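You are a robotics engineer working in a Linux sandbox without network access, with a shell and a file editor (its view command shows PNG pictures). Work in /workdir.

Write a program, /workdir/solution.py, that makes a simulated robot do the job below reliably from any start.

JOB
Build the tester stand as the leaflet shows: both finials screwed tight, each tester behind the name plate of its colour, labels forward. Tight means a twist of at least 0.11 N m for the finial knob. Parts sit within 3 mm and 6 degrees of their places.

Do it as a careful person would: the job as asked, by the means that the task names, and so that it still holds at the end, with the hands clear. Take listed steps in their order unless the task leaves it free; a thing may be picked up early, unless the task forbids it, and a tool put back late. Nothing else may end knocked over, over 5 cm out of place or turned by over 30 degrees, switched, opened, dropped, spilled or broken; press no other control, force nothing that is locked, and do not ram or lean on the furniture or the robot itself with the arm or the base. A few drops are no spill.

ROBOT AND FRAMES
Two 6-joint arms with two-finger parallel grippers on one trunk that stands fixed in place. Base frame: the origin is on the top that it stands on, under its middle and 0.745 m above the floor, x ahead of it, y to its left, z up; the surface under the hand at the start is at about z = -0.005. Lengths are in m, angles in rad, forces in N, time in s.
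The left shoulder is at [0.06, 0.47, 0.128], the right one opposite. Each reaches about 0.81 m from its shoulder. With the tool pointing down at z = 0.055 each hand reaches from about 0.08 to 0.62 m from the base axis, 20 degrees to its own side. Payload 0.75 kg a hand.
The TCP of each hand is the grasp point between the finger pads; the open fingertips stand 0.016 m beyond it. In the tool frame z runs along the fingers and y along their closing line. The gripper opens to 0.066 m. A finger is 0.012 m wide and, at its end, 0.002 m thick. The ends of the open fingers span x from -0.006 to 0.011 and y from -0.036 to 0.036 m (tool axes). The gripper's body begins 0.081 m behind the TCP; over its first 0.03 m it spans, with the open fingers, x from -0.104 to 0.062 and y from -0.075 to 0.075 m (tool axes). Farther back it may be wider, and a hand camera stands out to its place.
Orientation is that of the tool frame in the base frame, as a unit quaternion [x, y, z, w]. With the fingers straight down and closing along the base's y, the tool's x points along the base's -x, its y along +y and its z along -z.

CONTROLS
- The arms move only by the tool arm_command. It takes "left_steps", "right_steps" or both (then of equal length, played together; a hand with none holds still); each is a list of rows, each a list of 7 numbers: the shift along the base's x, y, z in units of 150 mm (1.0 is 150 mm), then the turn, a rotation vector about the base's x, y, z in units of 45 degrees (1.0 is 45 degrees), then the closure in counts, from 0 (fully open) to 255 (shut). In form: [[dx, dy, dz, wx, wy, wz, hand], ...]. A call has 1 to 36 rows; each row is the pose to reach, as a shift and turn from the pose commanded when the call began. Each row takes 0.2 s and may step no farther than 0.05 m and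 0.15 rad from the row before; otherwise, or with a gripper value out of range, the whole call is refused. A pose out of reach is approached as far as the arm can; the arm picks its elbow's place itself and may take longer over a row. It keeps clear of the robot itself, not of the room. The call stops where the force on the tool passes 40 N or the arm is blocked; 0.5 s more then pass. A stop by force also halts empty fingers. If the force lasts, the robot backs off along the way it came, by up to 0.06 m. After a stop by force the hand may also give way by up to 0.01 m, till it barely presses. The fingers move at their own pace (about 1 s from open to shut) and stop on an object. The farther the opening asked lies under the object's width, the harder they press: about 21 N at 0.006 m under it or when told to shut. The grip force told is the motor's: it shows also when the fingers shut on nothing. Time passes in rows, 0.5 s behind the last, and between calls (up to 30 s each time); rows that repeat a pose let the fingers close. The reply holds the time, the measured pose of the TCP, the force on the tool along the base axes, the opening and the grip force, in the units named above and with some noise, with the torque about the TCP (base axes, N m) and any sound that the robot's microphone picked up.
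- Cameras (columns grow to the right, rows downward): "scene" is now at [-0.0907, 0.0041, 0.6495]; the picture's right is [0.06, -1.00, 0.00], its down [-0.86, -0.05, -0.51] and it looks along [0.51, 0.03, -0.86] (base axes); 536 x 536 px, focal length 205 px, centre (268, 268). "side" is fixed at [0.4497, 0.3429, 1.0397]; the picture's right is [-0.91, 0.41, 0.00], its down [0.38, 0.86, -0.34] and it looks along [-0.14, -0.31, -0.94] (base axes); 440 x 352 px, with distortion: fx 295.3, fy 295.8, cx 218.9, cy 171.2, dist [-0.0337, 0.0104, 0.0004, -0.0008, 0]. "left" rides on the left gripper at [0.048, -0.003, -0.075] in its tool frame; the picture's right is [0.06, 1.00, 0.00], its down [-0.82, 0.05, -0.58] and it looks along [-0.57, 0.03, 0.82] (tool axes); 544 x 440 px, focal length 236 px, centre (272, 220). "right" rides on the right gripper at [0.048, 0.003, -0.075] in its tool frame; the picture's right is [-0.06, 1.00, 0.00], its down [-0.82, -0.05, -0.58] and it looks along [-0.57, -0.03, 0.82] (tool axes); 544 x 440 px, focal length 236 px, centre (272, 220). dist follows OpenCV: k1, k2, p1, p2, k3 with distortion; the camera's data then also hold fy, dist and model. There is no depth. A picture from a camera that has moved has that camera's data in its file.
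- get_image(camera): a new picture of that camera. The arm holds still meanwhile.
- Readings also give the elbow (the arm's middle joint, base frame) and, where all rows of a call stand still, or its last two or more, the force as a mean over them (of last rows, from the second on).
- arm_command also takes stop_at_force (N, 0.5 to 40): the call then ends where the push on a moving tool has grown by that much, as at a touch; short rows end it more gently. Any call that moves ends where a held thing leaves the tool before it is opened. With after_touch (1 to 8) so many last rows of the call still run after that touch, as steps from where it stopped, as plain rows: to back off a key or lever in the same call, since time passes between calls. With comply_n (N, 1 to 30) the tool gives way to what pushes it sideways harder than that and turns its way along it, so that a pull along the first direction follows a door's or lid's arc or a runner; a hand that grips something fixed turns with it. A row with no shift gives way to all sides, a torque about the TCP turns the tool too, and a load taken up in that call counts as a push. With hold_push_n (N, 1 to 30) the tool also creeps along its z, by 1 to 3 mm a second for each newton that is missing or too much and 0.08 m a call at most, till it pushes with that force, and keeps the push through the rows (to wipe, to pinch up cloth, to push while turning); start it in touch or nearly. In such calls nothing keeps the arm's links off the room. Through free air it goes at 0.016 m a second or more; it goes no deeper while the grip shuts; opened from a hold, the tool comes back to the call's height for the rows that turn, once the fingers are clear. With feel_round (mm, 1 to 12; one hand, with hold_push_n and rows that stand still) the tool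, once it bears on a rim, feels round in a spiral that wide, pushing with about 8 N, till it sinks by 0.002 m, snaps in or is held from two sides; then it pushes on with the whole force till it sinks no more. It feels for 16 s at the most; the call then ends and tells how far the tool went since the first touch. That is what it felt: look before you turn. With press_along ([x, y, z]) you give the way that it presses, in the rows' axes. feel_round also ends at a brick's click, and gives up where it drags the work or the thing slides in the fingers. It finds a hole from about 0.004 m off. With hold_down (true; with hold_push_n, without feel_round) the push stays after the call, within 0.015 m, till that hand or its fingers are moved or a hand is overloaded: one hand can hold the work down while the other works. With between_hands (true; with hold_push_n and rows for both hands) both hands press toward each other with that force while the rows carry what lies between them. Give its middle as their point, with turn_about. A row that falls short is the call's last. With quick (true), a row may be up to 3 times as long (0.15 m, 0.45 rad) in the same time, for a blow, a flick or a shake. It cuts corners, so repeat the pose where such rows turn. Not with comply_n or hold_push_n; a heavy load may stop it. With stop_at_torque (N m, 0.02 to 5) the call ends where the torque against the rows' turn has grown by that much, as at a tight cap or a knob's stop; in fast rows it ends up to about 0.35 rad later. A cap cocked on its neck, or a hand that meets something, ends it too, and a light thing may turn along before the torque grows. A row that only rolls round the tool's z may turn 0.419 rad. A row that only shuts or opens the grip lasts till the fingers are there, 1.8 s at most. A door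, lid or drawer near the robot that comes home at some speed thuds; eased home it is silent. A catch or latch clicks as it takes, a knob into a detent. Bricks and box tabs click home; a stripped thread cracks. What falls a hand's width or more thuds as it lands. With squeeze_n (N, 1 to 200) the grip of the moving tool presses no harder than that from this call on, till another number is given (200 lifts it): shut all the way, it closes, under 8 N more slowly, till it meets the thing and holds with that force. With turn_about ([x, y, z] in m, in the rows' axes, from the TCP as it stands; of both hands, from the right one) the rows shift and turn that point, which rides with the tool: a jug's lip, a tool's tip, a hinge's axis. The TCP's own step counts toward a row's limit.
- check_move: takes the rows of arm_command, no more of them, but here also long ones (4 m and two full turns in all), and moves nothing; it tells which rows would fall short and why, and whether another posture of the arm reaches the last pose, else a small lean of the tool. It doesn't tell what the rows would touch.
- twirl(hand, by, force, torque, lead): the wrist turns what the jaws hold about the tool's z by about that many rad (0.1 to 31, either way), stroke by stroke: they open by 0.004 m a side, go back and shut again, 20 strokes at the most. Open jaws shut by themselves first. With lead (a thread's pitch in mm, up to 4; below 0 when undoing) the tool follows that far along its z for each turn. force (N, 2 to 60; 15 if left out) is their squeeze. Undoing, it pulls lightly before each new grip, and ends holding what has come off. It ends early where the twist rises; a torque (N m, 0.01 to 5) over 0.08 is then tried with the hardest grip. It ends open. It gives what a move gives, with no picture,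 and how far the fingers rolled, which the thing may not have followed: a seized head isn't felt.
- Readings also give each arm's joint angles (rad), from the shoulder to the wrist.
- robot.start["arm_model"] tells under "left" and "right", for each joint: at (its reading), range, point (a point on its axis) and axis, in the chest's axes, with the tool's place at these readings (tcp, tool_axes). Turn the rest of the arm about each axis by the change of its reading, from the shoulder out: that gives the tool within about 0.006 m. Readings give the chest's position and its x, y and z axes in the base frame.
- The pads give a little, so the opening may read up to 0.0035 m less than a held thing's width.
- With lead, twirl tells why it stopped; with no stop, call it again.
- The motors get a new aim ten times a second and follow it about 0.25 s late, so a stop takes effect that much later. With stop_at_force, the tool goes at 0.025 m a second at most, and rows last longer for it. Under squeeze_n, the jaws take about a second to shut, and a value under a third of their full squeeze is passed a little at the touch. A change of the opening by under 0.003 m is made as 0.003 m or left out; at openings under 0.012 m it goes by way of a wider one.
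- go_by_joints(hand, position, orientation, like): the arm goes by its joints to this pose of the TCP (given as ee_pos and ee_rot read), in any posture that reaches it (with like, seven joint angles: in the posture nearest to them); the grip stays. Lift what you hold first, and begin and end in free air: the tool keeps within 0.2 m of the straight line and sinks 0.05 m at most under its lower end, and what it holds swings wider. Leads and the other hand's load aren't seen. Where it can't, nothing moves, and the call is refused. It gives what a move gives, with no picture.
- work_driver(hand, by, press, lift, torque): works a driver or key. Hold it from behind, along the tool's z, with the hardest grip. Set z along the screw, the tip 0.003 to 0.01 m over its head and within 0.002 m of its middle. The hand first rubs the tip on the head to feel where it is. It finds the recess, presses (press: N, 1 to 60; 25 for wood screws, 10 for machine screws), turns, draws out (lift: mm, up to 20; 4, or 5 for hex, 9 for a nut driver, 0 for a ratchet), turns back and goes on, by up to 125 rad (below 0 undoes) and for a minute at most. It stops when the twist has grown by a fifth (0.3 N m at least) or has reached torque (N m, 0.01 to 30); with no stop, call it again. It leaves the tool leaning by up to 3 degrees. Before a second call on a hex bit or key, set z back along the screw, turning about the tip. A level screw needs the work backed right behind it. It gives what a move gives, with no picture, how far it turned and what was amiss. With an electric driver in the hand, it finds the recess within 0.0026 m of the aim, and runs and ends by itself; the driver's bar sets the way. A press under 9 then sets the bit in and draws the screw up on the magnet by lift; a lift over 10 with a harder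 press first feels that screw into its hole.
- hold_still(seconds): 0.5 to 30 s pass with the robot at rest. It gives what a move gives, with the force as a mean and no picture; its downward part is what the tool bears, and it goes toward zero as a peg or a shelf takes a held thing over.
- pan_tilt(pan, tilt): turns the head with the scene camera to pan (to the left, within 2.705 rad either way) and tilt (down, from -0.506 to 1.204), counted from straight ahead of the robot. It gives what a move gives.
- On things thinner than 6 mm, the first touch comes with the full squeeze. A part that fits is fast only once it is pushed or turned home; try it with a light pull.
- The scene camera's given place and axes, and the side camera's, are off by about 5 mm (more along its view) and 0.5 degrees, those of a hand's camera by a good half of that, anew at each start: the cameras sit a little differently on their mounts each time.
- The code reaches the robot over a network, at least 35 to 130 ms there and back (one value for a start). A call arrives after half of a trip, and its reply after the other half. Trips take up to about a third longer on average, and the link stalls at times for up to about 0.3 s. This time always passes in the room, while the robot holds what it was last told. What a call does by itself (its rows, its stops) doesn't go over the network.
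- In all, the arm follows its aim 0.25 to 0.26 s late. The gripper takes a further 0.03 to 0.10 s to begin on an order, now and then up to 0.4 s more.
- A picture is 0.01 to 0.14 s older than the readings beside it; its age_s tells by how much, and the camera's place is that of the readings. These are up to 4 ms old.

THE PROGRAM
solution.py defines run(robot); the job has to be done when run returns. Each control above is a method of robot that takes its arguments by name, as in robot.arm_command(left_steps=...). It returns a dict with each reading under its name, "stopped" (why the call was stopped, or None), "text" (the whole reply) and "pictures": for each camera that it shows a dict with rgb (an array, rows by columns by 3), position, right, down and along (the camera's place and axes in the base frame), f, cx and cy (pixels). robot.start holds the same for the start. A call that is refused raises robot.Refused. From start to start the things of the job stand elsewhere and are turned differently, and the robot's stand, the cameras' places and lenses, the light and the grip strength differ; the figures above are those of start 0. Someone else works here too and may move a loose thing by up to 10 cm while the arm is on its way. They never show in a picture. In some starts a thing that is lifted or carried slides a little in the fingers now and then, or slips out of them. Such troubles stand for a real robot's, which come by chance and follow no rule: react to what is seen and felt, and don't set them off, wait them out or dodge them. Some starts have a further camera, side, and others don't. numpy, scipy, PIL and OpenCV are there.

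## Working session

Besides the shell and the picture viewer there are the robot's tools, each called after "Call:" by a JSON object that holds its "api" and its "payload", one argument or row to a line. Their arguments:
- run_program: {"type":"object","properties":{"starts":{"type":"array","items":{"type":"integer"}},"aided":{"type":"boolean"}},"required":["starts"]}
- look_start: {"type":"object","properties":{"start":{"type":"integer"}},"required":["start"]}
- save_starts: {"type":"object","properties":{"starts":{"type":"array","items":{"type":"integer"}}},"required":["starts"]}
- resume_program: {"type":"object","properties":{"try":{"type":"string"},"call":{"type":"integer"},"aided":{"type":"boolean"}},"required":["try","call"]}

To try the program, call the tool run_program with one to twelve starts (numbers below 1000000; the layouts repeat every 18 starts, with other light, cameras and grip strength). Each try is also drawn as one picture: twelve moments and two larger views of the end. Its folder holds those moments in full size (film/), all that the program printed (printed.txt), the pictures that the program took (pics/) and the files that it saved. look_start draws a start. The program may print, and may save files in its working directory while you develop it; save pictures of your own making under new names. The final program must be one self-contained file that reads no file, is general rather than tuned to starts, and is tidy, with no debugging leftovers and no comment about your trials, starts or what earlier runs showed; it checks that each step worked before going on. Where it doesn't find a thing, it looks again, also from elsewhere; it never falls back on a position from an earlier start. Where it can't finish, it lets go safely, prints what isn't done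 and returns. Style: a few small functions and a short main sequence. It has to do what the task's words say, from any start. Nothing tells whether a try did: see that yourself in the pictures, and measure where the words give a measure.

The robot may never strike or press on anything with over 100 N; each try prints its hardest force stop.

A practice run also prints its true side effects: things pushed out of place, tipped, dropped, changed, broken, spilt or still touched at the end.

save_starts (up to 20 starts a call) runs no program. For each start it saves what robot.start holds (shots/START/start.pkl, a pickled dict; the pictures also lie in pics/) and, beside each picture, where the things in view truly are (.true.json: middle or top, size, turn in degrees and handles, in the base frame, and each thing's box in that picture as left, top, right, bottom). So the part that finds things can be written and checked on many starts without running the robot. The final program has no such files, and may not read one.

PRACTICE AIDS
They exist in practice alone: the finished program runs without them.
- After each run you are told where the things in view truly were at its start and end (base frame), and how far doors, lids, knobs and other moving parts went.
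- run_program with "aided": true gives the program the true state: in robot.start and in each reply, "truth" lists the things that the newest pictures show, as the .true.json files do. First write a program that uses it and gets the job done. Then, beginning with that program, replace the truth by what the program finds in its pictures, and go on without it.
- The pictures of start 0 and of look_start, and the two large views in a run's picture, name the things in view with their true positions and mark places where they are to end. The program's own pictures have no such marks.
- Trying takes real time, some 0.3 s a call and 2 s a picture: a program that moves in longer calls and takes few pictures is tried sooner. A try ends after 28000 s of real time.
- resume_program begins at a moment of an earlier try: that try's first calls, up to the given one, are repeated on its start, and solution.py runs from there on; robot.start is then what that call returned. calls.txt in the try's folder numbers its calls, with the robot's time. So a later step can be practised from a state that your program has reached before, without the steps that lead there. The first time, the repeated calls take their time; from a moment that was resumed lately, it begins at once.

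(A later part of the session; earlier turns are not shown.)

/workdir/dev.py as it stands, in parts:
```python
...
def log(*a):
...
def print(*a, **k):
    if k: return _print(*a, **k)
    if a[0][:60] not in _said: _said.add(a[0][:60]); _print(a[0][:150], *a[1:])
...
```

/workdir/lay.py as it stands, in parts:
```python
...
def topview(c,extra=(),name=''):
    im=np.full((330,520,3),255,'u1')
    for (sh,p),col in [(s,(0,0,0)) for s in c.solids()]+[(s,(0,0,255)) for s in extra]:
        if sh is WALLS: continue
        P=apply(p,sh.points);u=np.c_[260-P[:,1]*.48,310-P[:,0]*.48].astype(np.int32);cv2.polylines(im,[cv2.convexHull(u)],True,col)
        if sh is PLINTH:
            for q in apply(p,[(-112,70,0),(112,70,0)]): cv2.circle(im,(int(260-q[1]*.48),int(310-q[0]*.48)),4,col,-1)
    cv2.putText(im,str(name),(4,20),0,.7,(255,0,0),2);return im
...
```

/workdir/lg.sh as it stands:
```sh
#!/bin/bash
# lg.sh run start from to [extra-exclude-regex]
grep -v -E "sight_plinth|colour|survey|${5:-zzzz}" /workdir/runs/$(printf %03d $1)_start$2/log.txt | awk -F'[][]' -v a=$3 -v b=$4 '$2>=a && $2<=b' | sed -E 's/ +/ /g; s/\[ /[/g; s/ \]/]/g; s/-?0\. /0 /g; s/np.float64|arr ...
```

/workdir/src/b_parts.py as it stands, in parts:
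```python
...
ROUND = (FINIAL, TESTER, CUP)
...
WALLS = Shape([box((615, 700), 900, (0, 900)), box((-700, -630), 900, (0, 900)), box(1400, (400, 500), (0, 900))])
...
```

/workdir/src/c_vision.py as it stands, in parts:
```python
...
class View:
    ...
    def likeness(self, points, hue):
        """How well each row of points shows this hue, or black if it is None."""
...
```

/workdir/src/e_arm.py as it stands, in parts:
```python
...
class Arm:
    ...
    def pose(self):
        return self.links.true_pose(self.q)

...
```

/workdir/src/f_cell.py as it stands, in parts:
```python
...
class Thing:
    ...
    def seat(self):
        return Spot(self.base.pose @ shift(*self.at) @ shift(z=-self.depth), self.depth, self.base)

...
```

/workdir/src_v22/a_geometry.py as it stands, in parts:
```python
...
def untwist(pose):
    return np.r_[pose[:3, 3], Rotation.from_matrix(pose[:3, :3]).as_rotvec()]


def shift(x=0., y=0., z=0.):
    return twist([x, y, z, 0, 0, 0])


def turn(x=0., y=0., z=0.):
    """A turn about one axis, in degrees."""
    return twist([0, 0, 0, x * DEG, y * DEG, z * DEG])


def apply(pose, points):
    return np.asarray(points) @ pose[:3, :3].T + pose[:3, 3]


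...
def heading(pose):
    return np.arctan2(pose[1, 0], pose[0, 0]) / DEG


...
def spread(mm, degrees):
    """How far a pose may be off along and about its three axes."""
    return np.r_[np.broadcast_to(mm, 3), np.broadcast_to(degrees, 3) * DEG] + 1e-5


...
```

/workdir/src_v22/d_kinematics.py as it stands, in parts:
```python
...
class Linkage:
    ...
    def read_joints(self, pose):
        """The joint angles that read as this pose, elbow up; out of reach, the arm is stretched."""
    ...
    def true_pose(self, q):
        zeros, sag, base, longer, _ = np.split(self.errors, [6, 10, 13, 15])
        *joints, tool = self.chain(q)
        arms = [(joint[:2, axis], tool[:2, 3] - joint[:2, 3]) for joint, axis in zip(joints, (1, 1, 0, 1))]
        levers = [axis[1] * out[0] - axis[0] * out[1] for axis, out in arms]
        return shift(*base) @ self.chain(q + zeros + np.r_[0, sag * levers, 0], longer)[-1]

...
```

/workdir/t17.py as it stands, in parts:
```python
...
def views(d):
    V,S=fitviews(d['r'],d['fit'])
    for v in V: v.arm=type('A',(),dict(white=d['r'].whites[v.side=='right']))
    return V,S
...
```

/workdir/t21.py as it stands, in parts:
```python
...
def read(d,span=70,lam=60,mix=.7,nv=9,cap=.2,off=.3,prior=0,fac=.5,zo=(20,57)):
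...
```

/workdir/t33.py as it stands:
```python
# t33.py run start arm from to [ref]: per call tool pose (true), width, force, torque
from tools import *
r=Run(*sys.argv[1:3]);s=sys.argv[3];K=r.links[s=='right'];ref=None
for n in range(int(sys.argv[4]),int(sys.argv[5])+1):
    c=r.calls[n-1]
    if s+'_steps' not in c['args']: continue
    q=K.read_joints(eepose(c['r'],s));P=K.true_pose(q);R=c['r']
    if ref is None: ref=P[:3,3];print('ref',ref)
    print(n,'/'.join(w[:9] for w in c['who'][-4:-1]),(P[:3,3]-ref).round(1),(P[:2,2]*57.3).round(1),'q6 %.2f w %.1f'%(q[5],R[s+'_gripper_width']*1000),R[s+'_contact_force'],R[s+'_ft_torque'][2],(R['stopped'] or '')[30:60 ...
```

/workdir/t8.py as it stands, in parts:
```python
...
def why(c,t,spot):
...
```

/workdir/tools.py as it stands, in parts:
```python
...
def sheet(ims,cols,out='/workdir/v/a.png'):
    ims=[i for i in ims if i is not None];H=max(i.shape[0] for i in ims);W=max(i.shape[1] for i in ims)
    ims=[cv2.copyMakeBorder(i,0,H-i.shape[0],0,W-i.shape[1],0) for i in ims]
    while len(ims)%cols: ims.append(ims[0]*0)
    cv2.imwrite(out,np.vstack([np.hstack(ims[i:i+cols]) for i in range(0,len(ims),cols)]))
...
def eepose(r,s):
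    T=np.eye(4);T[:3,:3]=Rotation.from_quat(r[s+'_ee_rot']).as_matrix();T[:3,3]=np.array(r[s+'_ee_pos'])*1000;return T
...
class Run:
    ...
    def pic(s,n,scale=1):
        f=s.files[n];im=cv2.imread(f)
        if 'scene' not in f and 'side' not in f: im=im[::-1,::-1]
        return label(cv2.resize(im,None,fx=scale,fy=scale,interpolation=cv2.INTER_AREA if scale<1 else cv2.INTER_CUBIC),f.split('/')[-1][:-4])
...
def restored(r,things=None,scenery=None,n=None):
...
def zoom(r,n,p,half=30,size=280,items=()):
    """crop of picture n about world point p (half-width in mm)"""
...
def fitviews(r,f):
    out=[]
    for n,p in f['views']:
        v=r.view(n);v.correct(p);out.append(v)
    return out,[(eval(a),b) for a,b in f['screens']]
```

```bash
cd /workdir; cat > t34.py <<'EOF'
import sys,glob,re
for f in sorted(glob.glob('runs/%s*/log.txt'%sys.argv[1])):
    out=[];tw=[];after=False;n=0
    for l in open(f):
        if ' twist ' in l: tw.append(float(l.split()[-1]));continue
        if ' stroke ' in l:
            a=float(l.split()[2]);n+=1
            if after: out.append(str(tw[1:]).replace('0.','.').replace(',',''))
            after=a<2.7
            if after: out.append('#%d stop@%.1f(%s)'%(n,a,l.split()[3]))
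            tw=[]
        elif tw and 'torque grew' not in l:
            out.append(str(tw[1:]).replace('0.','.').replace(',','')+(' LEFT' if 'left the' in l else '')+' |');tw=[];after=False;n=0
    print(f.split('/')[1][4:],*out)
EOF
python3 t34.py 022; python3 t34.py 023;  W=150 ./lg.sh 23 18 398 525 "sink|label|twist|FINIAL|confirm|plan|move "
```

```text
start19 #6 stop@2.0(-0.12) [.35] | #6 stop@1.3(-0.22) [.27] |
start20 #6 stop@1.5(-0.15) [.22 .37] | #6 stop@1.5(-0.09) [.28] |
start22 #6 stop@1.2(-0.27) [.35] | [] |
start23 #6 stop@1.4(-0.08) [.36] | #6 stop@1.3(-0.07) [.21 .15 .29] |
start24 #6 stop@1.4(-0.09) [.49] | #7 stop@-2.3(-0.19) [.49] |
start26 #6 stop@1.4(-0.09) [.38] | #6 stop@1.5(-0.24) [.31] |
start28 #6 stop@1.5(-0.08) [.46] | #6 stop@1.4(-0.04) [.43] |
start30 #6 stop@1.5(-0.21) [.14 .28] | #6 stop@1.5(-0.19) [.35] |
start18 #6 stop@1.4(-0.1) [.35] | [.06 .09 .08 .07] LEFT | #6 stop@1.1(-0.29) [.19 .09 .17 .25] LEFT | [.09 .12 .21 .26] |
start21 #6 stop@1.6(-0.16) [.16 .22 .37] | #6 stop@1.5(-0.27) [.26] |
start25 #6 stop@1.7(-0.11) [.13 .15 .19 .25] LEFT | [.17 .15 .13 .32] | #7 stop@-1.2(-0.08) [.42] |
start27 #6 stop@1.4(-0.19) [.46] | #6 stop@1.4(-0.26) [.25 .29] |
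start29 #6 stop@1.6(-0.16) [.17 .08 .11 .3] | #6 stop@1.3(-0.13) [.29] |
start31 #6 stop@1.5(-0.12) [.21 .4] | #6 stop@1.4(-0.1) [.5] |
start32 #6 stop@1.4(-0.11) [.43] | #6 stop@1.4(-0.07) [.36] |
start33
start34 #6 stop@1.4(-0.14) [.43] | #6 stop@1.6(-0.18) [.24 .12 .07 .18] #7 stop@-2.4(-0.14) [.26 .21 .15 .17] #8 stop@-2.4(-0.12) [.29] |
start35 #6 stop@1.4(-0.08) [.41] | #6 stop@1.4(-0.19) [.33] |
[398] fit 405 refit PLINTH_AND_RISER q 0.77 n 106 [0.26 0.13 0.2 0 0 0.07]
[398] fit 406 refit PLINTH_AND_RISER q 0.67 n 91 [0.83 0.36 -0.58 0.05 -0.09 0.1]
[398] fit 407 refit POST q 0.65 n 150 [-0.09 0.25 0 0.2 -0.13 -0.]
[407] at grip [-0.68 -0.47 0.22 0 0.46 -0.43]
[408] gripped finial of the right post 24.2 [-0.64 0.04 -0.11 0.06 0.55 -0.32]
[414] fit 430 refit PLINTH_AND_RISER q 0.81 n 151 [0.01 -0.13 0.21 0 0 0.02]
[414] fit 431 refit PLINTH_AND_RISER q 0.78 n 148 [0.36 -0.59 -0.45 0 0.07 -0.04]
[414] fit 432 refit POST q 0.55 n 188 [-0.14 0.17 0 -0.37 0.16 0.]
[419] hover [0.65 -0.38 4.45 0.16 0.63 0.09] [-0.69 0.02 22.5]
[425] fit 436 post_follows POST q 0.27 n 52 [2.03 -1.96 0.12 -0.52 -1.98 -0.8]
[425] fit 437 post_follows POST q 0.31 n 38 [-3.51 12.5 0.15 2.57 -0.53 0.84]
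[425] pulled [-6.1 2.1 0.] [1.44 1.56 -3.39] [-0.8, 7.0, -5.9]
[430] fit 438 refit PLINTH_AND_RISER q 0.80 n 152 [-0.01 -0.26 -0.08 0 0 -0.03]
[430] fit 439 refit PLINTH_AND_RISER q 0.77 n 148 [0.25 -0.29 -0.46 0 0.09 -0.04]
[430] fit 440 refit POST q 0.49 n 161 [0.68 0.01 0 -1.94 -1.19 0.01]
[436] hover [-0.31 -0.17 0.25 -0.04 0.17 0.19] [-1.06 -0.19 22.41]
[442] fit 444 post_follows POST q 0.41 n 62 [-5.04 2.9 -0.18 0.6 -0.27 -0.38]
[442] fit 445 post_follows POST q 0.40 n 60 [0.96 2.11 -0.06 0.29 -0.46 -0.3]
[442] pulled [-0.8 -0.2 -0.4] [0.38 3.23 -7.58] [-0.4, 5.9, -11.6]
[444] fit 446 post_follows POST q 0.42 n 65 [1.8 3.12 -0.09 -0.19 -0.46 -0.72]
[444] fit 447 post_follows POST q 0.42 n 63 [1.15 -1.24 0.09 -0.63 -0.61 -0.47]
[444] pulled [-1.2 0.2 0.2] [-2.51 -0.72 -6.93] [3.1, -10.6, -10.9]
[457] REPLY arm_command stopped in row 10 (left hand): the held thing left the tool; the commanded pose is now the measured one []
[457] TROUBLE the left arm did not get there (stopped in row 10 (left hand): the held thing left the tool; the commanded pose is now the measured one)
[499] fit 448 refit PLINTH_AND_RISER q 0.75 n 3961 [3.13 4.39 -0.27 0 0 -1.34]
[499] STOCK lost ['finial of the right post']
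[499] STOCK missing []
[501] fit 468 refit PLINTH_AND_RISER q 0.80 n 157 [-0.02 -0.12 0.58 0 0 0.07]
[501] fit 469 refit POST q 0.40 n 30 [-0.52 0.37 0 -0.39 0.31 0.]
[507] at grip [-0.32 0.1 0.91 -0.7 -0.21 0.03]
[508] gripped finial of the right post 23.4 [-0.22 0.1 0.91 -0.69 -0.22 -0.13]
[523] stroke 2.79 0.07 [-3.25 2.74 9.77] 23.4
```

```bash
cd /workdir; python3 t33.py 23 18 left 415 436 | sed -E 's/ +/ /g; s/\[ /[/g'; cat > t35.py <<'EOF'
# t35.py run start from to name...: truth of things over calls
from tools import *
r=Run(*sys.argv[1:3]);last=None
for n in range(int(sys.argv[3]),int(sys.argv[4])+1):
    T=r.calls[n-1]['r'].get('truth')
    if T and r.calls[n-1]['name']=='get_image':
        s=' '.join('%s%s y%.0f t%.0f'%(t['name'].split()[-1][:6],(np.array(t['centre'])*1000).round().astype(int).tolist(),t['yaw'],t['tilt']) for t in T if any(x in t['name'] for x in sys.argv[5:]))
        if s!=last and s: print(n,s)
        last=s or last
EOF
python3 t35.py 23 18 395 510 post plinth finial header; python3 - <<'EOF'
from tools import *
r=Run(23,18)
sheet([r.pic(n,.7) for n in (413,414,425,429,430,442)],3)
EOF
```

```text
ref [175.99 122.72 238.37]
415 approach/slide/follow [0. 0. 0.] [0.2 -0.2] q6 -2.81 w 24.2 [2.7, -6.0, 1.6] -0.09 
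416 approach/slide/follow [4.3 1.1 -8.5] [0. -0.] q6 -2.79 w 24.2 [-0.1, -0.7, 2.2] 0.07 
417 approach/slide/follow [2.8 1.1 -12.8] [-0.6 0.1] q6 -2.80 w 24.2 [-0.7, -0.7, 2.1] -0.03 
418 approach/slide/follow [3. 0.5 -14.8] [-0.6 0.2] q6 -2.80 w 24.2 [-0.3, -0.2, 1.0] -0.04 
419 approach/slide/follow [3.4 -0. -15.6] [-0.6 0.2] q6 -2.80 w 24.2 [-0.5, -0.7, 1.7] -0.07 
420 start_thr/slide/follow [3.7 -0.7 -21.8] [-0.5 -0. ] q6 -2.80 w 24.2 [0.3, -1.3, 4.8] -0.04 
421 transfer/start_thr/roll [3.5 -1.4 -22.8] [-0.3 -1. ] q6 -0.01 w 24.2 [0.2, -1.7, 5.5] 0.08 
422 transfer/start_thr/roll [3.2 0.4 -23.6] [-0.7 -0.5] q6 2.79 w 24.2 [-1.6, 1.7, 1.3] 0.09 
423 start_thr/slide/follow [1. -0.4 -18.2] [-0.2 -0.1] q6 2.80 w 24.2 [-1.7, 3.6, -6.1] 0.1 
424 post_foll/slide/follow [-0.7 -1.6 -17.5] [0.1 0.1] q6 2.79 w 24.2 [-0.8, 7.0, -5.9] -0.06 
426 transfer/start_thr/roll [-1.5 -4.4 -16.8] [0.4 -0.1] q6 0.00 w 23.8 [1.7, 2.0, -1.2] -0.05 
427 transfer/start_thr/roll [-2.5 -4.3 -16.1] [0.4 0. ] q6 -2.80 w 23.8 [-0.1, 3.3, -0.8] -0.07 
428 start_thr/slide/follow [0.1 0.4 -5.3] [0.1 -0.3] q6 -2.80 w 23.8 [-0.6, -1.1, -6.8] -0.08 
431 approach/slide/follow [0.8 5.9 -11.1] [0.1 -0.1] q6 -2.80 w 23.8 [2.3, -6.4, 1.2] -0.07 
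432 approach/slide/follow [0.8 7. -12.4] [0. -0.4] q6 -2.80 w 23.8 [2.3, -5.7, 2.4] -0.06 
433 approach/slide/follow [0.3 6.4 -14.3] [-0. -1.] q6 -2.80 w 23.8 [1.8, -5.6, 4.0] 0.05 
434 approach/slide/follow [-0.6 4.9 -19.9] [-0.2 0.3] q6 -2.80 w 23.8 [0.5, 2.7, -1.1] 0.01 
435 approach/slide/follow [-0.8 5.2 -20. ] [-0.2 1.1] q6 -2.81 w 23.8 [0.9, 3.3, -3.3] -0.05 
436 approach/slide/follow [-1.2 6.3 -20.2] [-0.2 -0. ] q6 -2.80 w 23.8 [4.4, -9.5, 0.6] 0.01 
397 plinth[223, 2, 6] y82 t0 post[139, -100, 95] y81 t0 post[168, 122, 95] y82 t0 card[154, 12, 147] y82 t0
425 plinth[223, 2, 6] y82 t0 post[139, -100, 95] y82 t1 post[167, 122, 101] y82 t1 card[152, 10, 150] y83 t2
429 plinth[223, 2, 6] y82 t0 post[139, -101, 95] y82 t1 post[167, 123, 111] y83 t1 card[153, 10, 156] y83 t5
442 plinth[221, 4, 6] y83 t0 post[139, -101, 95] y83 t1 post[162, 126, 97] y83 t2 card[150, 12, 134] y84 t9
444 plinth[224, 5, 6] y82 t0 post[139, -98, 95] y82 t1 post[168, 129, 97] y82 t2 card[153, 15, 134] y83 t9
463 plinth[226, 6, 6] y81 t0 post[139, -96, 95] y81 t1 post[176, 129, 96] y81 t2 card[158, 16, 134] y80 t8
```

View /workdir/v/a.png

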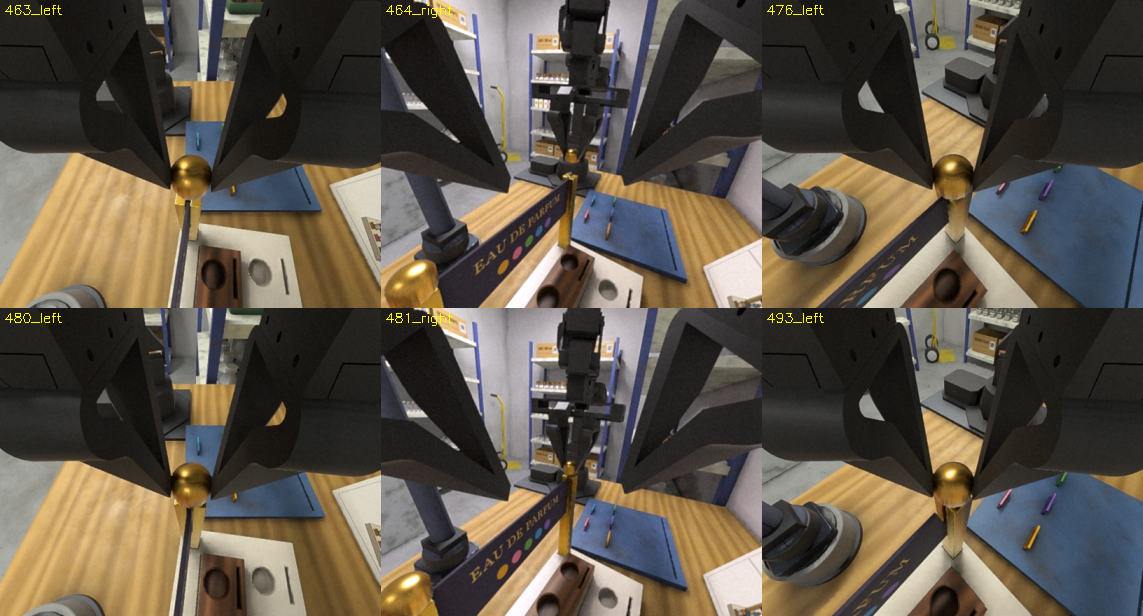

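```bash
cd /workdir; for k in 18 21 25 27 29 31 32 34 35; do echo -n "$k: "; grep -E "post_follows|pulled" runs/023_start$k/log.txt | sed -E 's/ +/ /g; s/\[ /[/g; s/ \]/]/g' | awk '/post_follows/{printf "%s/%s ",$7,$9} /pulled/{printf "%s,%s dz%s F%s | ",$3,$4,$8,$11}'; echo; done; cat > t36.py <<'EOF'
from tools import *
import re
for run,ks in ((22,(19,20,22,23,24,26,28,30)),(23,(18,21,25,27,29,31,32,34,35))):
  for k in ks:
    r=Run(run,k);out=[]
    for l in open(r.dir+'/log.txt'):
        if 'hover' in l and l.count('[')==3:
            n=int(l[1:l.index(']')]);h=float(l.split('[')[2].split()[2]);s=[a for a in('left','right') if a+'_steps' in r.calls[n]['args']][0];K=r.links[s=='right']
            z=[K.true_pose(K.read_joints(eepose(r.calls[m-1]['r'],s)))[2,3] for m in range(n,n+5)]
            out.append(str((np.array(z[1:])-z[0]+h).round(1)))
    print(run,k,*out)
EOF
python3 t36.py
```

```text
18: 0.53/68 0.51/66 [0.1,-0.2 dz-6.13] F-6.8] | 0.56/75 0.60/73 [-0.2,0.2 dz-5.06] F-1.5] | 0.27/52 0.31/38 [-6.1,2.1 dz-3.39] F-5.9] | 0.41/62 0.40/60 [-0.8,-0.2 dz-7.58] F-11.6] | 0.42/65 0.42/63 [-1.2,0.2 dz-6.93] F-10.9] | 
21: 0.69/54 0.69/54 [-2.3,0.3 dz-3.54] F-7.5] | 0.69/55 0.69/56 [-0.8,0.4 dz-3.2] F-0.2] | 0.53/57 0.51/57 [-0.7,-0.3 dz-4.74] F-5.9] | 0.47/59 0.49/61 [-0.3,0.1 dz-3.69] F-0.3] | 
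25: 0.54/51 0.55/49 [-0.9,0.5 dz-3.53] F-6.6] | 0.51/49 0.54/47 [-1.5,0.6 dz-4.64] F-0.5] | 0.56/60 0.59/59 [-1.5,0.1 dz-4.52] F-3.6] | 0.54/51 0.52/49 [-1.3,0.1 dz-4.41] F-0.7] | 
27: 0.45/43 0.46/44 [-1.8,-0.2 dz-3.01] F-6.5] | 0.44/44 0.45/45 [-0.9,0.3 dz-3.61] F-0.1] | 0.55/59 0.55/63 [-2.,-0.3 dz-3.76] F-6.4] | 0.50/50 0.51/48 [-1.,-0.2 dz-3.77] F-0.1] | 
29: 0.60/48 0.62/49 [-0.8,-0.3 dz-4.87] F-7.0] | 0.59/48 0.60/50 [-0.6,0. dz-4.28] F-0.4] | 0.55/57 0.53/57 [-1.1,-0.8 dz-5.59] F-6.7] | 0.53/70 0.53/69 [-0.9,0.3 dz-6.45] F-0.6] | 
31: 0.56/48 0.59/49 [-1.2,-0.1 dz-4.54] F-6.9] | 0.57/53 0.55/55 [-1.2,0.6 dz-5.5] F-0.4] | 0.48/63 0.52/68 [-0.8,-0. dz-2.07] F-7.1] | 0.40/61 0.41/65 [-1.3,-0.4 dz-1.72] F-0.1] | 
32: 0.45/63 0.45/60 [-0.4,-0.2 dz-6.02] F-6.3] | 0.44/65 0.45/63 [0.3,-0.2 dz-4.42] F-0.9] | 0.66/81 0.68/80 [-1.7,-0.2 dz-3.37] F-7.5] | 0.66/81 0.69/79 [-1.2,0.3 dz-3.17] F0.1] | 
34: 0.57/56 0.59/51 [-0.7,0.5 dz-4.47] F-6.6] | 0.60/50 0.58/50 [-1.9,0.5 dz-4.07] F-1.2] | 0.49/63 0.48/64 [-1.8,-0.2 dz-3.15] F-5.1] | 0.50/50 0.46/71 [-1.7,0. dz-3.86] F0.3] | 
35: 0.50/45 0.51/49 [-0.8,0.8 dz-4.33] F-6.2] | 0.55/49 0.55/51 [-0.6,0.8 dz-3.73] F-1.2] | 0.68/54 0.60/42 [-2.7,-0.2 dz-1.68] F-6.8] | 0.54/50 0.53/52 [-2.3,0. dz-2.9] F-0.8] | 
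22 19 [-0.8 -1.1 -1.3  4.4] [-0.7 -0.9 -1.3  8. ] [-0.7 -0.9 -1.5  1.1]
22 20 [-1.5 -1.9 -2.   1.8] [-0.2 -0.5 -1.   1.8]
22 22 [-1.6 -1.9 -2.4  3.4] [-0.7 -1.3 -2.  -1.9] [4.9 4.9 4.7 5. ] [6.  5.4 5.3 5.5] [ 5.8 -4.3 -5.  -2.4] [4.9 5.2 3.9 4. ] [4.8 4.4 4.7 4.7] [ 5.2  1.5 -6.   3.1] [6.1 4.7 4.3 4.5]
22 23 [-0.4 -0.9 -0.9  2.2] [-1.1 -1.8 -2.   0.1]
22 24 [-0.7 -0.8 -1.2  0.1] [ 0.1 -0.2 -0.5  3.4] [ 0.2 -1.  -2.1 -2. ] [1.3 0.8 0.6 8.8] [0.7 0.4 0.3 5.6] [0.8 0.6 0.2 5.7] [4.1 0.6 0.4 5.7] [0.4 0.4 0.3 6.5] [2.8 1.6 0.4 0.5]
22 26 [-0.1 -0.4 -0.4  2.9] [-1.5 -1.7 -2.   2.2]
22 28 [-1.6 -2.3 -2.5  3.8] [-0.4 -0.7 -0.8  3.6]
22 30 [-1.4 -2.1 -2.5  2.9] [-1.7 -1.9 -1.9  2.2]
23 18 [-0.1 -0.3 -0.7  0.6] [-1.7 -2.7 -3.6  1.9] [ 0.3 -0.8 -1.6 -1.8]
23 21 [-0.7 -0.9 -1.   3.4] [-0.2 -0.2 -0.7  1.5]
23 25 [-1.5 -2.  -2.1  2.5] [ 0.6 -0.1 -0.2  2.9]
23 27 [-0.2 -0.6 -0.6  3.2] [-0.  -0.  -0.4  1.7]
23 29 [-3.  -3.4 -3.9  1.6] [-0.4 -0.7 -0.8 -0.5]
23 31 [-1.2 -1.8 -2.1  2.4] [-0.8 -1.6 -2.   3.5]
23 32 [-3.4 -3.8 -4.2  1.3] [-2.  -2.3 -2.4  3.4]
23 34 [-1.6 -2.  -2.5  2.3] [ 0.2  0.1 -0.4  2.8]
23 35 [-1.3 -1.4 -1.7  2.5] [-0.1 -0.5 -0.9  2.9]
```

```bash
cd /workdir; cat > t37.py <<'EOF'
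# t37.py run starts: believed final deviations from the seats (max point displacement) and true end state from the last truth
from tools import *
for k in sys.argv[2:]:
    r=Run(sys.argv[1],k);c=restored(r);out=[]
    for t in c.parts:
        if t.pose is None: out.append('--');continue
        off=inv(t.seat.pose)@t.pose;h=heading(off)
        off=off@turn(z=-h if t.shape in ROUND else -180*round(h/180))
        out.append('%.1f'%norm(apply(off,t.shape.points)-t.shape.points,axis=1).max())
    print(k,*out)
EOF
python3 t37.py 23 18 21 25 29 31 32 34 35; grep -E "^\[1163\].*(header|HEADER|post|POST)" runs/023_start18/log.txt | cut -c1-200; grep -hE "^\[(1096|1098|1074|1103|999)\].*(header)" runs/023_start{31,32,34,35,21}/log.txt | cut -c1-200
```

```text
18 0.0 2.5 3.1 4.3 2.0 1.3 0.8 0.8 1.0 0.7 0.6 1.9 1.9 2.2 2.0 1.7 2.2
21 0.0 1.2 1.3 1.7 1.2 2.1 1.0 1.2 1.5 1.6 1.0 2.0 1.7 2.3 1.8 1.7 2.0
25 0.0 2.0 1.0 1.4 2.8 0.2 1.3 0.8 1.2 1.1 0.7 1.6 1.3 2.0 1.9 1.5 1.7
29 0.0 1.7 1.1 1.5 3.2 0.8 0.6 1.4 1.1 1.3 1.6 1.7 1.7 1.8 1.5 1.3 1.4
31 0.0 1.8 1.2 0.8 1.2 0.7 1.4 1.5 0.9 0.5 1.1 1.8 2.0 1.6 1.1 0.5 1.4
32 0.0 1.7 2.6 1.7 4.2 3.6 1.1 1.6 1.0 1.2 1.4 3.1 2.1 2.1 1.9 2.0 1.9
34 0.0 1.4 1.5 1.1 0.6 2.5 0.6 1.5 1.1 0.9 1.2 1.7 1.9 1.6 2.3 1.1 2.5
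35 0.0 1.7 0.9 2.0 0.5 1.0 1.1 1.3 1.8 1.3 0.8 1.9 2.3 1.7 1.8 1.7 1.7
[1163] fit 689 confirm POST q 0.71 n 486 moved [ 0.53 -0.37  0.01 -0.18 -0.02  0.05]
[1163]     left post colour 0.89 q 0.71 score 0.71 5 [147.83 -94.88  -1.97] 1.0
[1163] fit 690 confirm POST q 0.71 n 330 moved [-0.67 -0.66  0.08 -0.16 -0.87 -0.31]
[1163]     right post colour 0.84 q 0.71 score 0.71 4 [180.76 127.01  -1.53] 1.0
[1163] fit 691 confirm HEADER q 0.69 n 750 moved [-3.13  0.07 -0.49 -0.61 -0.59 -0.71]
[1163]     header card colour 0.49 q 0.69 score 0.69 5 [165.22  15.22 110.52] 1.0
[1163]     finial of the left post colour 0.81 q 0.62 score 0.62 3 [148.3  -97.76 188.42] 1.0
[1163]     finial of the right post colour 0.80 q 0.59 score 0.59 3 [181.82 130.78 188.41] 1.0
[1096]     header card colour 0.83 q 0.82 score 0.82 5 [284.21  -2.69 116.32] 1.0
[1098]     header card colour 0.98 q 0.76 score 0.76 5 [215.78 106.36 116.91] 1.0
[1074]     header card colour 0.59 q 0.74 score 0.74 4 [276.83  27.26 112.94] 1.0
[1103]     header card colour 0.89 q 0.77 score 0.77 6 [286.48  -1.59 113.18] 1.0
[999]     header card colour 0.77 q 0.76 score 0.76 4 [262.86  27.95 118.37] 1.0
```

```bash
cd /workdir; python3 - <<'EOF'
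import glob,numpy as np
M=[];F=[]
for f in sorted(glob.glob('runs/02[23]*/log.txt')):
    tw=[];fr=[];after=False
    for l in open(f):
        if ' twist ' in l:
            tw.append(float(l.split()[-1]))
            if len(tw)==1: fr.append(abs(tw[0]))
        elif ' stroke ' in l:
            if not after: M.append(max(tw[1:])-np.mean(fr))
            after=float(l.split()[2])<2.7;tw=[]
        elif tw and 'torque grew' not in l: F.append(np.mean(fr));tw=[];fr=[];after=False
print(len(M),np.percentile(M,[50,75,90,97,100]).round(3),np.percentile(F,[0,50,100]).round(3))
EOF
W=170 ./lg.sh 23 25 456 480 "sink|label|twist|confirm|refit"; echo; W=170 ./lg.sh 23 35 74 90 "sink|label|twist|confirm|refit"; echo;  W=170 ./lg.sh 23 27 722 775 "label|twist|confirm|refit"
```

```text
200 [0.05  0.062 0.078 0.088 0.166] [0.01  0.069 0.096]
[462] at grip [-0.42 0.07 -0.06 -0.6 0.19 0.03]
[463] gripped finial of the right post 23.7 [-0.33 0.07 -0.86 -0.63 0.08 0.03]
[470] TROUBLE the finial of the right post has slid up between the fingers ['assemble', 'bring', 'carry_out', 'transfer', 'start_thread']

[76] plan finial of the left post 12 12 0.13
[76] move right ((0, 0, 13), -25, 24, 0) 0.06 0.13 [40 170 -8.22] 1.0
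[84] at grip [-0.27 -0.27 0.53 -0.36 0.33 0.12]
[85] gripped finial of the left post 23.6 [-0.18 -0.18 0.02 -0.2 0.33 0.13]
[87] REPLY arm_command stopped in row 6 (right hand): the held thing left the tool; the commanded pose is now the measured one []
[87] TROUBLE the right arm did not get there (stopped in row 6 (right hand): the held thing left the tool; the commanded pose is now the measured one) ['transfer', 'inser

[725] HELD green plate | name plate [75.9 -72.9 60.] tilt 1 err [-0.5 0.5 0.8] yaw err -0.3
[729] hover [0.15 -0.15 14.64 -0.17 -0.36 -0.04]
[730] sink 5 [0.6 0.8 -4.5] [0.5, -1.5, 2.5]
[731] sink 10 [1. 0.8 -8.7] [1.8, 0.9, 4.4]
[732] sink 15 [1.2 0.7 -11.7] [0.1, 1.8, 12.1]
[735] HELD green plate | name plate [75.9 -72.9 20.] tilt 5 err [-1.3 0 0.1] yaw err 0.2
[735] down green plate aside 2.2 above 2.1 [1.58 1.47 1.91 0.35 -5.07 0.13]
[740] SEEN green plate | name plate [75.9 -72.9 20.] tilt 5 err [-0.4 0.2 -1.9] yaw err 0.3
[740] plan pink plate 18 20 0.14
[740] move left ((0, 0, 22), 15, 40, 90) 0.07 0.14 [151.89 -22.22 17.81] 1.0
[743] SEEN pink plate | name plate [-230.1 -14. 2.] tilt 0 err [0.9 -1.3 -0.4] yaw err -0.6
[749] at grip [-0.79 -0.01 0.15 0.35 0.23 -0.16]
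[750] gripped pink plate 38.7 [-0.69 0.48 -0.46 0.64 0.23 -0.58]
[757] HELD pink plate | name plate [-3. -69. 50.] tilt 1 err [-1. 4.2 1.1] yaw err 1.2
[757] TROUBLE the pink plate sits too far askew in the fingers ['assemble', 'bring', 'carry_out', 'transfer', 'insert']
[761] HELD pink plate | name plate [-227.4 -17.2 41.] tilt 24 err [-1.4 -1.8 8.] yaw err 0.1
[761] TROUBLE the pink plate sits too far askew in the fingers ['assemble', 'bring', 'carry_out', 'transfer', 'insert']
[763] sink 8.0 [-1.3 0.8 -9.9] [0.9, -1.2, 2.7]
[764] sink 16.0 [-1.1 2.2 -20.7] [0.2, 2.4, 0.8]
[765] sink 24.0 [-1.2 0.7 -26.2] [-1.0, -0.6, 3.0]
[766] sink 32.0 [-0.6 0.6 -31.7] [-4.1, 1.9, 11.1]
[767] sink 40.0 [0.6 -2. -33.9] [-5.4, 2.5, 21.0]
```

```bash
cd /workdir; python3 - <<'EOF'
from tools import *
ims=[]
def held(k,n,half):
    r=Run(23,k);F=[f for f in r.fits if f['n']==n and f['who']=='<genexpr>']
    tool=F[0]['frame']
    for f in F: print(k,n,f['shape'],'q %.2f'%f['quality'],f['count'],'guess',(inv(tool)@f['guess'])[:3,3],'moved',untwist(inv(tool)@f['pose']@inv(f['guess'])@tool)/spread(1,1),'at',(inv(tool)@f['pose'])[:3,3])
    sh=eval(F[0]['shape'])
    for m,_ in F[0]['views']: ims.append(zoom(r,m,apply(F[0]['guess'],sh.middle),half,330,[(sh,F[0]['pose']),(sh,F[2]['pose'])]))
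held(25,470,30);held(27,757,40);held(27,761,40)
sheet(ims,3)
EOF
python3 t35.py 23 27 743 762 plate | cut -c1-260
```

```text
25 470 FINIAL q 0.57 69 guess [-0.24  0.   18.14] moved [ 0.48 -0.07 -0.78  0.    0.   -0.  ] at [ 0.24 -0.07 17.36]
25 470 FINIAL q 0.57 69 guess [-0.24  0.   18.14] moved [ 0.48 -0.07 -0.78  0.    0.   -0.  ] at [ 0.25 -0.07 17.36]
25 470 FINIAL q 0.57 69 guess [-0.24  0.   18.14] moved [ 0.49 -0.07 -0.8   0.    0.01 -0.  ] at [ 0.25 -0.07 17.35]
27 757 PLATE q 0.57 137 guess [ 4.81  0.   29.  ] moved [-1.17  0.41  0.69  0.05  2.55  0.04] at [ 4.92  0.39 29.45]
27 757 PLATE q 0.57 137 guess [ 4.81  0.   29.  ] moved [-1.18  0.41  0.7   0.04  2.55  0.04] at [ 4.92  0.39 29.45]
27 757 PLATE q 0.70 140 guess [ 4.81  0.   29.  ] moved [-11.21   0.25   4.58  -0.5   24.66  -1.11] at [ 5.26  0.28 28.92]
27 761 PLATE q 0.69 116 guess [ 4.81  0.   29.  ] moved [ 0.84  0.06  1.5   0.05 -2.73 -0.05] at [ 4.26  0.03 30.69]
27 761 PLATE q 0.76 114 guess [ 5.26  0.   28.93] moved [ 0.07 -0.   -6.28 -0.38  4.82  0.15] at [ 7.74  0.21 22.1 ]
27 761 PLATE q 0.77 117 guess [ 5.26  0.   28.93] moved [-2.82  0.02 -5.91 -0.88 12.36  0.2 ] at [ 8.51  0.49 21.21]
743 plate[248, 182, 13] y-88 t0 plate[182, 212, 13] y-88 t0 plate[150, -98, 31] y-85 t5 plate[217, 47, 60] y-85 t0 plate[227, -80, 60] y-85 t0
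755 plate[248, 182, 13] y-88 t0 plate[147, -19, 61] y-86 t1 plate[150, -98, 31] y-85 t5 plate[217, 47, 60] y-85 t0 plate[227, -80, 60] y-85 t0
761 plate[248, 182, 13] y-88 t0 plate[179, 209, 52] y-90 t24 plate[150, -98, 31] y-85 t5 plate[217, 47, 60] y-85 t0 plate[227, -80, 60] y-85 t0
```

View /workdir/v/a.png

```text
The path /workdir/v/a.png does not exist. Please provide a valid path.
```

```bash
cd /workdir; cat > t38.py <<'EOF'
# t38.py run start:call:half ...: shows the in-hand fits
from tools import *
ims=[]
for a in sys.argv[2:]:
    k,n,half=map(int,a.split(':'))
    r=Run(sys.argv[1],k);F=[f for f in r.fits if f['n']==n and f['who']=='<genexpr>'];sh=eval(F[0]['shape'])
    for m,_ in F[0]['views']: ims.append(zoom(r,m,apply(F[0]['guess'],sh.middle),half,330,[(sh,F[0]['pose']),(sh,F[2]['pose'])]))
sheet(ims,4)
EOF
python3 t38.py 23 27:757:40 27:761:40
```

```text
(no output)
```

View /workdir/v/a.png

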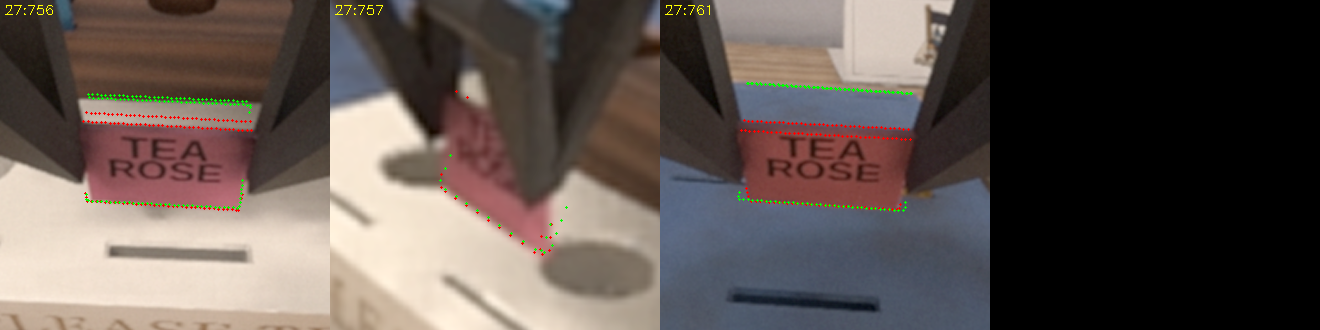

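```bash
cd /workdir; cat > t39.py <<'EOF'
from tools import *
def tp(t): return shift(*np.array(t['centre'])*1000)@turn(z=t['yaw'])
for run,ks in ((22,(19,20,22,23,24,26,28,30)),(23,(18,21,25,27,29,31,32,34,35))):
  for k in ks:
    r=Run(run,k);c=restored(r);by={}
    for a,w in zip(c.arms,r.whites): a.white=w
    for f in r.fits:
        if f['who']=='<genexpr>' and f['frame'] is not None: by.setdefault(f['n'],[]).append(f)
    L=open(r.dir+'/log.txt').read().split('\n');seen=set()
    for n,F in by.items():
        firm=max(F[:-1],key=lambda f:f['quality']);slid=F[-1]
        if slid['quality']<F[0]['quality']+.06 or slid['quality']<firm['quality']+.03: continue
        st=[s for s in r.states if s[0]<=n][-1];t=[t for t in c.things if t.name==st[1]][0]
        if st[0] in seen: continue
        seen.add(st[0]);V,scr=fitviews(r,slid)
        for v in V: v.arm=c.arms[v.side=='right']
        def col(p):
            P=apply(p,.85*t.shape.points+.15*t.shape.middle);return np.array([v.likeness(P[None],t.hue)[0] for v in V])
        h=[l for l in L if l.startswith('[%d] HELD'%n)]
        d=norm(apply(slid['pose'],t.shape.points)-apply(firm['pose'],t.shape.points),axis=1).max()
        print(run,k,n,t.name[:12],'q %.2f>%.2f d%.0f'%(firm['quality'],slid['quality'],d),col(firm['pose']),col(slid['pose']),h[0].split('tilt')[1].replace('  ',' ') if h else '')
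EOF
python3 t39.py
```

```text
22 19 757 purple plate q 0.51>0.58 d17 [0.99 0.13] [0.46 0.09]  0 err [ 0.7  0.2 -12.2] yaw err -0.3
22 19 1586 purple teste q 0.45>0.53 d6 [0.45 0.68] [0.46 0.67]  4 err [ 0.8 2.1 -2.3] yaw err 1.8
22 19 1708 purple teste q 0.48>0.54 d5 [0.48 0.86] [0.46 0.88]  1 err [ 0.3 2.2 -2.3] yaw err 0.4
22 20 832 purple plate q 0.56>0.67 d19 [0.79 0.54] [0.63 0.  ]  1 err [ 0.5 -4.3 -17.3] yaw err -0.7
22 20 864 blue plate q 0.55>0.70 d18 [0.82 0.24] [0.44 0.  ]  1 err [ 0.6 -0.7 -15.3] yaw err 0.1
22 22 806 purple plate q 0.49>0.63 d20 [0.82 0.55] [0.42 0.  ]  1 err [ -1.1 -4.2 -17.8] yaw err -1.0
22 22 1194 purple teste q 0.13>0.20 d45 [0.12] [0.08] 
22 23 622 purple plate q 0.64>0.73 d19 [0.77 0.48] [0.54 0.  ]  2 err [ 1.3 -5.4 -16.8] yaw err -1.1
22 24 723 purple plate q 0.60>0.73 d13 [0.79 0.4 ] [0.39 0.42]  1 err [-0.  3.7 -0.8] yaw err 0.2
22 24 916 blue plate q 0.66>0.73 d13 [0.77 0.3 ] [0.35 0.38]  1 err [-0.3 3.4 -0.3] yaw err -0.3
22 26 543 purple plate q 0.57>0.64 d7 [0.65 0.47] [0.15 0.28]  3 err [ 0.1 -2.5 -7.7] yaw err 1.6
22 28 439 right post q 0.63>0.71 d5 [0.88] [0.88]  1 err [ 1.8 0.6 -0.7] yaw err 0.0
22 28 1003 blue plate q 0.66>0.74 d16 [0.79 0.64] [1.   0.12]  1 err [ 0.5 -10.9 -9.9] yaw err -0.1
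22 30 1032 blotter cup q 0.57>0.64 d2 [0.89 0.83] [0.89 0.82]  1 err [ 0.8 -1.1 0.5] yaw err 75.9
23 18 733 blue plate q 0.62>0.69 d12 [0.64 0.55] [0.56 0.46]  1 err [-0.5 0.7 0.1] yaw err -0.4
23 18 769 blue plate q 0.67>0.75 d10 [0.96 0.17] [0.93 0.44]  0 err [-0.1 -0.6 0.7] yaw err 0.1
23 25 728 purple plate q 0.40>0.60 d16 [0.85 0.23] [0.45 0.  ]  0 err [ 0.1 -1.8 0.1] yaw err -0.2
23 27 590 purple plate q 0.59>0.69 d14 [0.77 0.02] [0.44 0.  ]  3 err [ 0.1 -3. -4.2] yaw err -0.0
23 27 757 pink plate q 0.57>0.70 d11 [0.86 0.58] [0.59 0.47]  1 err [-1.  4.2 1.1] yaw err 1.2
23 29 648 purple plate q 0.54>0.57 d23 [0.79 0.3 ] [0.79 0.  ]  1 err [ 0.8 -1.5 3.5] yaw err 0.2
23 34 203 riser q 0.64>0.77 d3 [0.65 0.82] [0.65 0.8 ]  2 err [-0.7 0.7 -1. ] yaw err 0.6
23 35 245 left post q 0.58>0.65 d16 [0.58 0.73] [0.64 0.8 ]  1 err [0.9 0.8 1.2] yaw err -1.6
```

```bash
cd /workdir; grep -E "plan blotter" runs/023_start27/log.txt | head -1; cat > t40.py <<'EOF'
# t40.py run start name: why no grip, in the final state
from t8 import *
r=Run(*sys.argv[1:3]);c=restored(r);t=[t for t in c.things if sys.argv[3] in t.name][0]
print(t.pose.round(2),dict(c.scenery)[WALLS][:3,3],heading(dict(c.scenery)[WALLS]))
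for x in why(c,t,t.spot): print(*x)
sheet([cv2.resize(topview(c,[(t.shape,t.pose)]),None,fx=1,fy=1)]+[zoom(r,v['n'],apply(t.pose,t.shape.middle),120,330) for v in r.views[19:25]],4)
EOF
python3 t40.py 23 27 cup | sed 's/np.True_/T/g; s/np.False_/F/g' | cut -c1-200
```

```text
[928] plan blotter cup 0 11 inf
[[   0.      0.99    0.13  437.64]
 [  -0.03    0.13   -0.99 -443.35]
 [  -1.      0.      0.03    3.75]
 [   0.      0.      0.      1.  ]] [326.1  -28.87  -4.81] -82.30107246598384
r ((0, 0, 42), 25, 30, 0) [-0.1  0.9 -0.4] [T, T, T] [-0.53  0.65  1.58  0.9   1.75  0.6 ] -41.8 -42.5 ('PALM', 'WALLS', 1)
r ((0, 0, 42), 40, 30, 0) [-0.1  0.7 -0.7] [T, T, T] [-0.47  0.5   1.66  0.77  1.56  0.67] -35.7 -42.5 ('LOWER_LINK', 'WALLS', 0)
r ((0, 0, 42), 55, 30, 0) [-0.1  0.5 -0.8] [T, T, T] [-0.37  0.37  1.74  0.61  1.39  0.8 ] -18.2 -32.6 ('PALM', 'WALLS', 1)
r ((0, 0, 42), 70, 30, 0) [-0.   0.3 -0.9] [T, T, T] [-0.25  0.27  1.81  0.41  1.23  0.98] 1.9 -3.8 ('PALM', 'WALLS', 1)
r ((0, 0, 42), -20, 30, 0) [-0.1  0.9 -0.4] [T, T, T] [-0.55  0.7   1.55  0.94  1.81 -2.56] -41.8 -42.4 ('LOWER_LINK', 'WALLS', 1)
r ((0, 0, 42), -35, 30, 0) [-0.1  0.8 -0.6] [T, T, T] [-0.49  0.55  1.63  0.81  1.63 -2.5 ] -41.6 -42.5 ('PALM', 'WALLS', 1)
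r ((0, 0, 42), -50, 30, 0) [-0.1  0.6 -0.8] [T, T, T] [-0.41  0.41  1.71  0.67  1.44 -2.39] -11.2 -42.1 ('LOWER_LINK', 'WALLS', 1)
r ((0, 0, 30), 90, 30, 0) [ 0. -0. -1.] [T, T, T] [-0.02  0.19  1.88  0.05  1.1   1.37] -1.6 5.4 ('FINGER', 'ARM_BASE', 0)
r ((0, 0, 30), 115, 30, 0) [ 0.1 -0.4 -0.9] [T, T, T] [ 0.24  0.23  1.91 -0.43  1.16  1.87] -3.7 0.5 ('PALM', 'TESTER', 0)
r ((0, 0, 30), 135, 30, 0) [ 0.1 -0.7 -0.7] [T, T, T] [ 0.4   0.36  1.9  -0.72  1.34  2.17] -14.6 -11.9 ('PALM', 'TESTER', 0)
r ((0, 0, 30), -90, 30, 0) [ 0. -0. -1.] [T, T, T] [-0.02  0.19  1.88  0.05  1.1  -1.78] -1.1 5.9 ('FINGER', 'ARM_BASE', 0)
r ((0, 0, 30), -115, 30, 0) [ 0.1 -0.4 -0.9] [T, T, T] [ 0.24  0.23  1.91 -0.43  1.16 -1.28] -9.5 -4.0 ('PALM', 'TESTER', 0)
```

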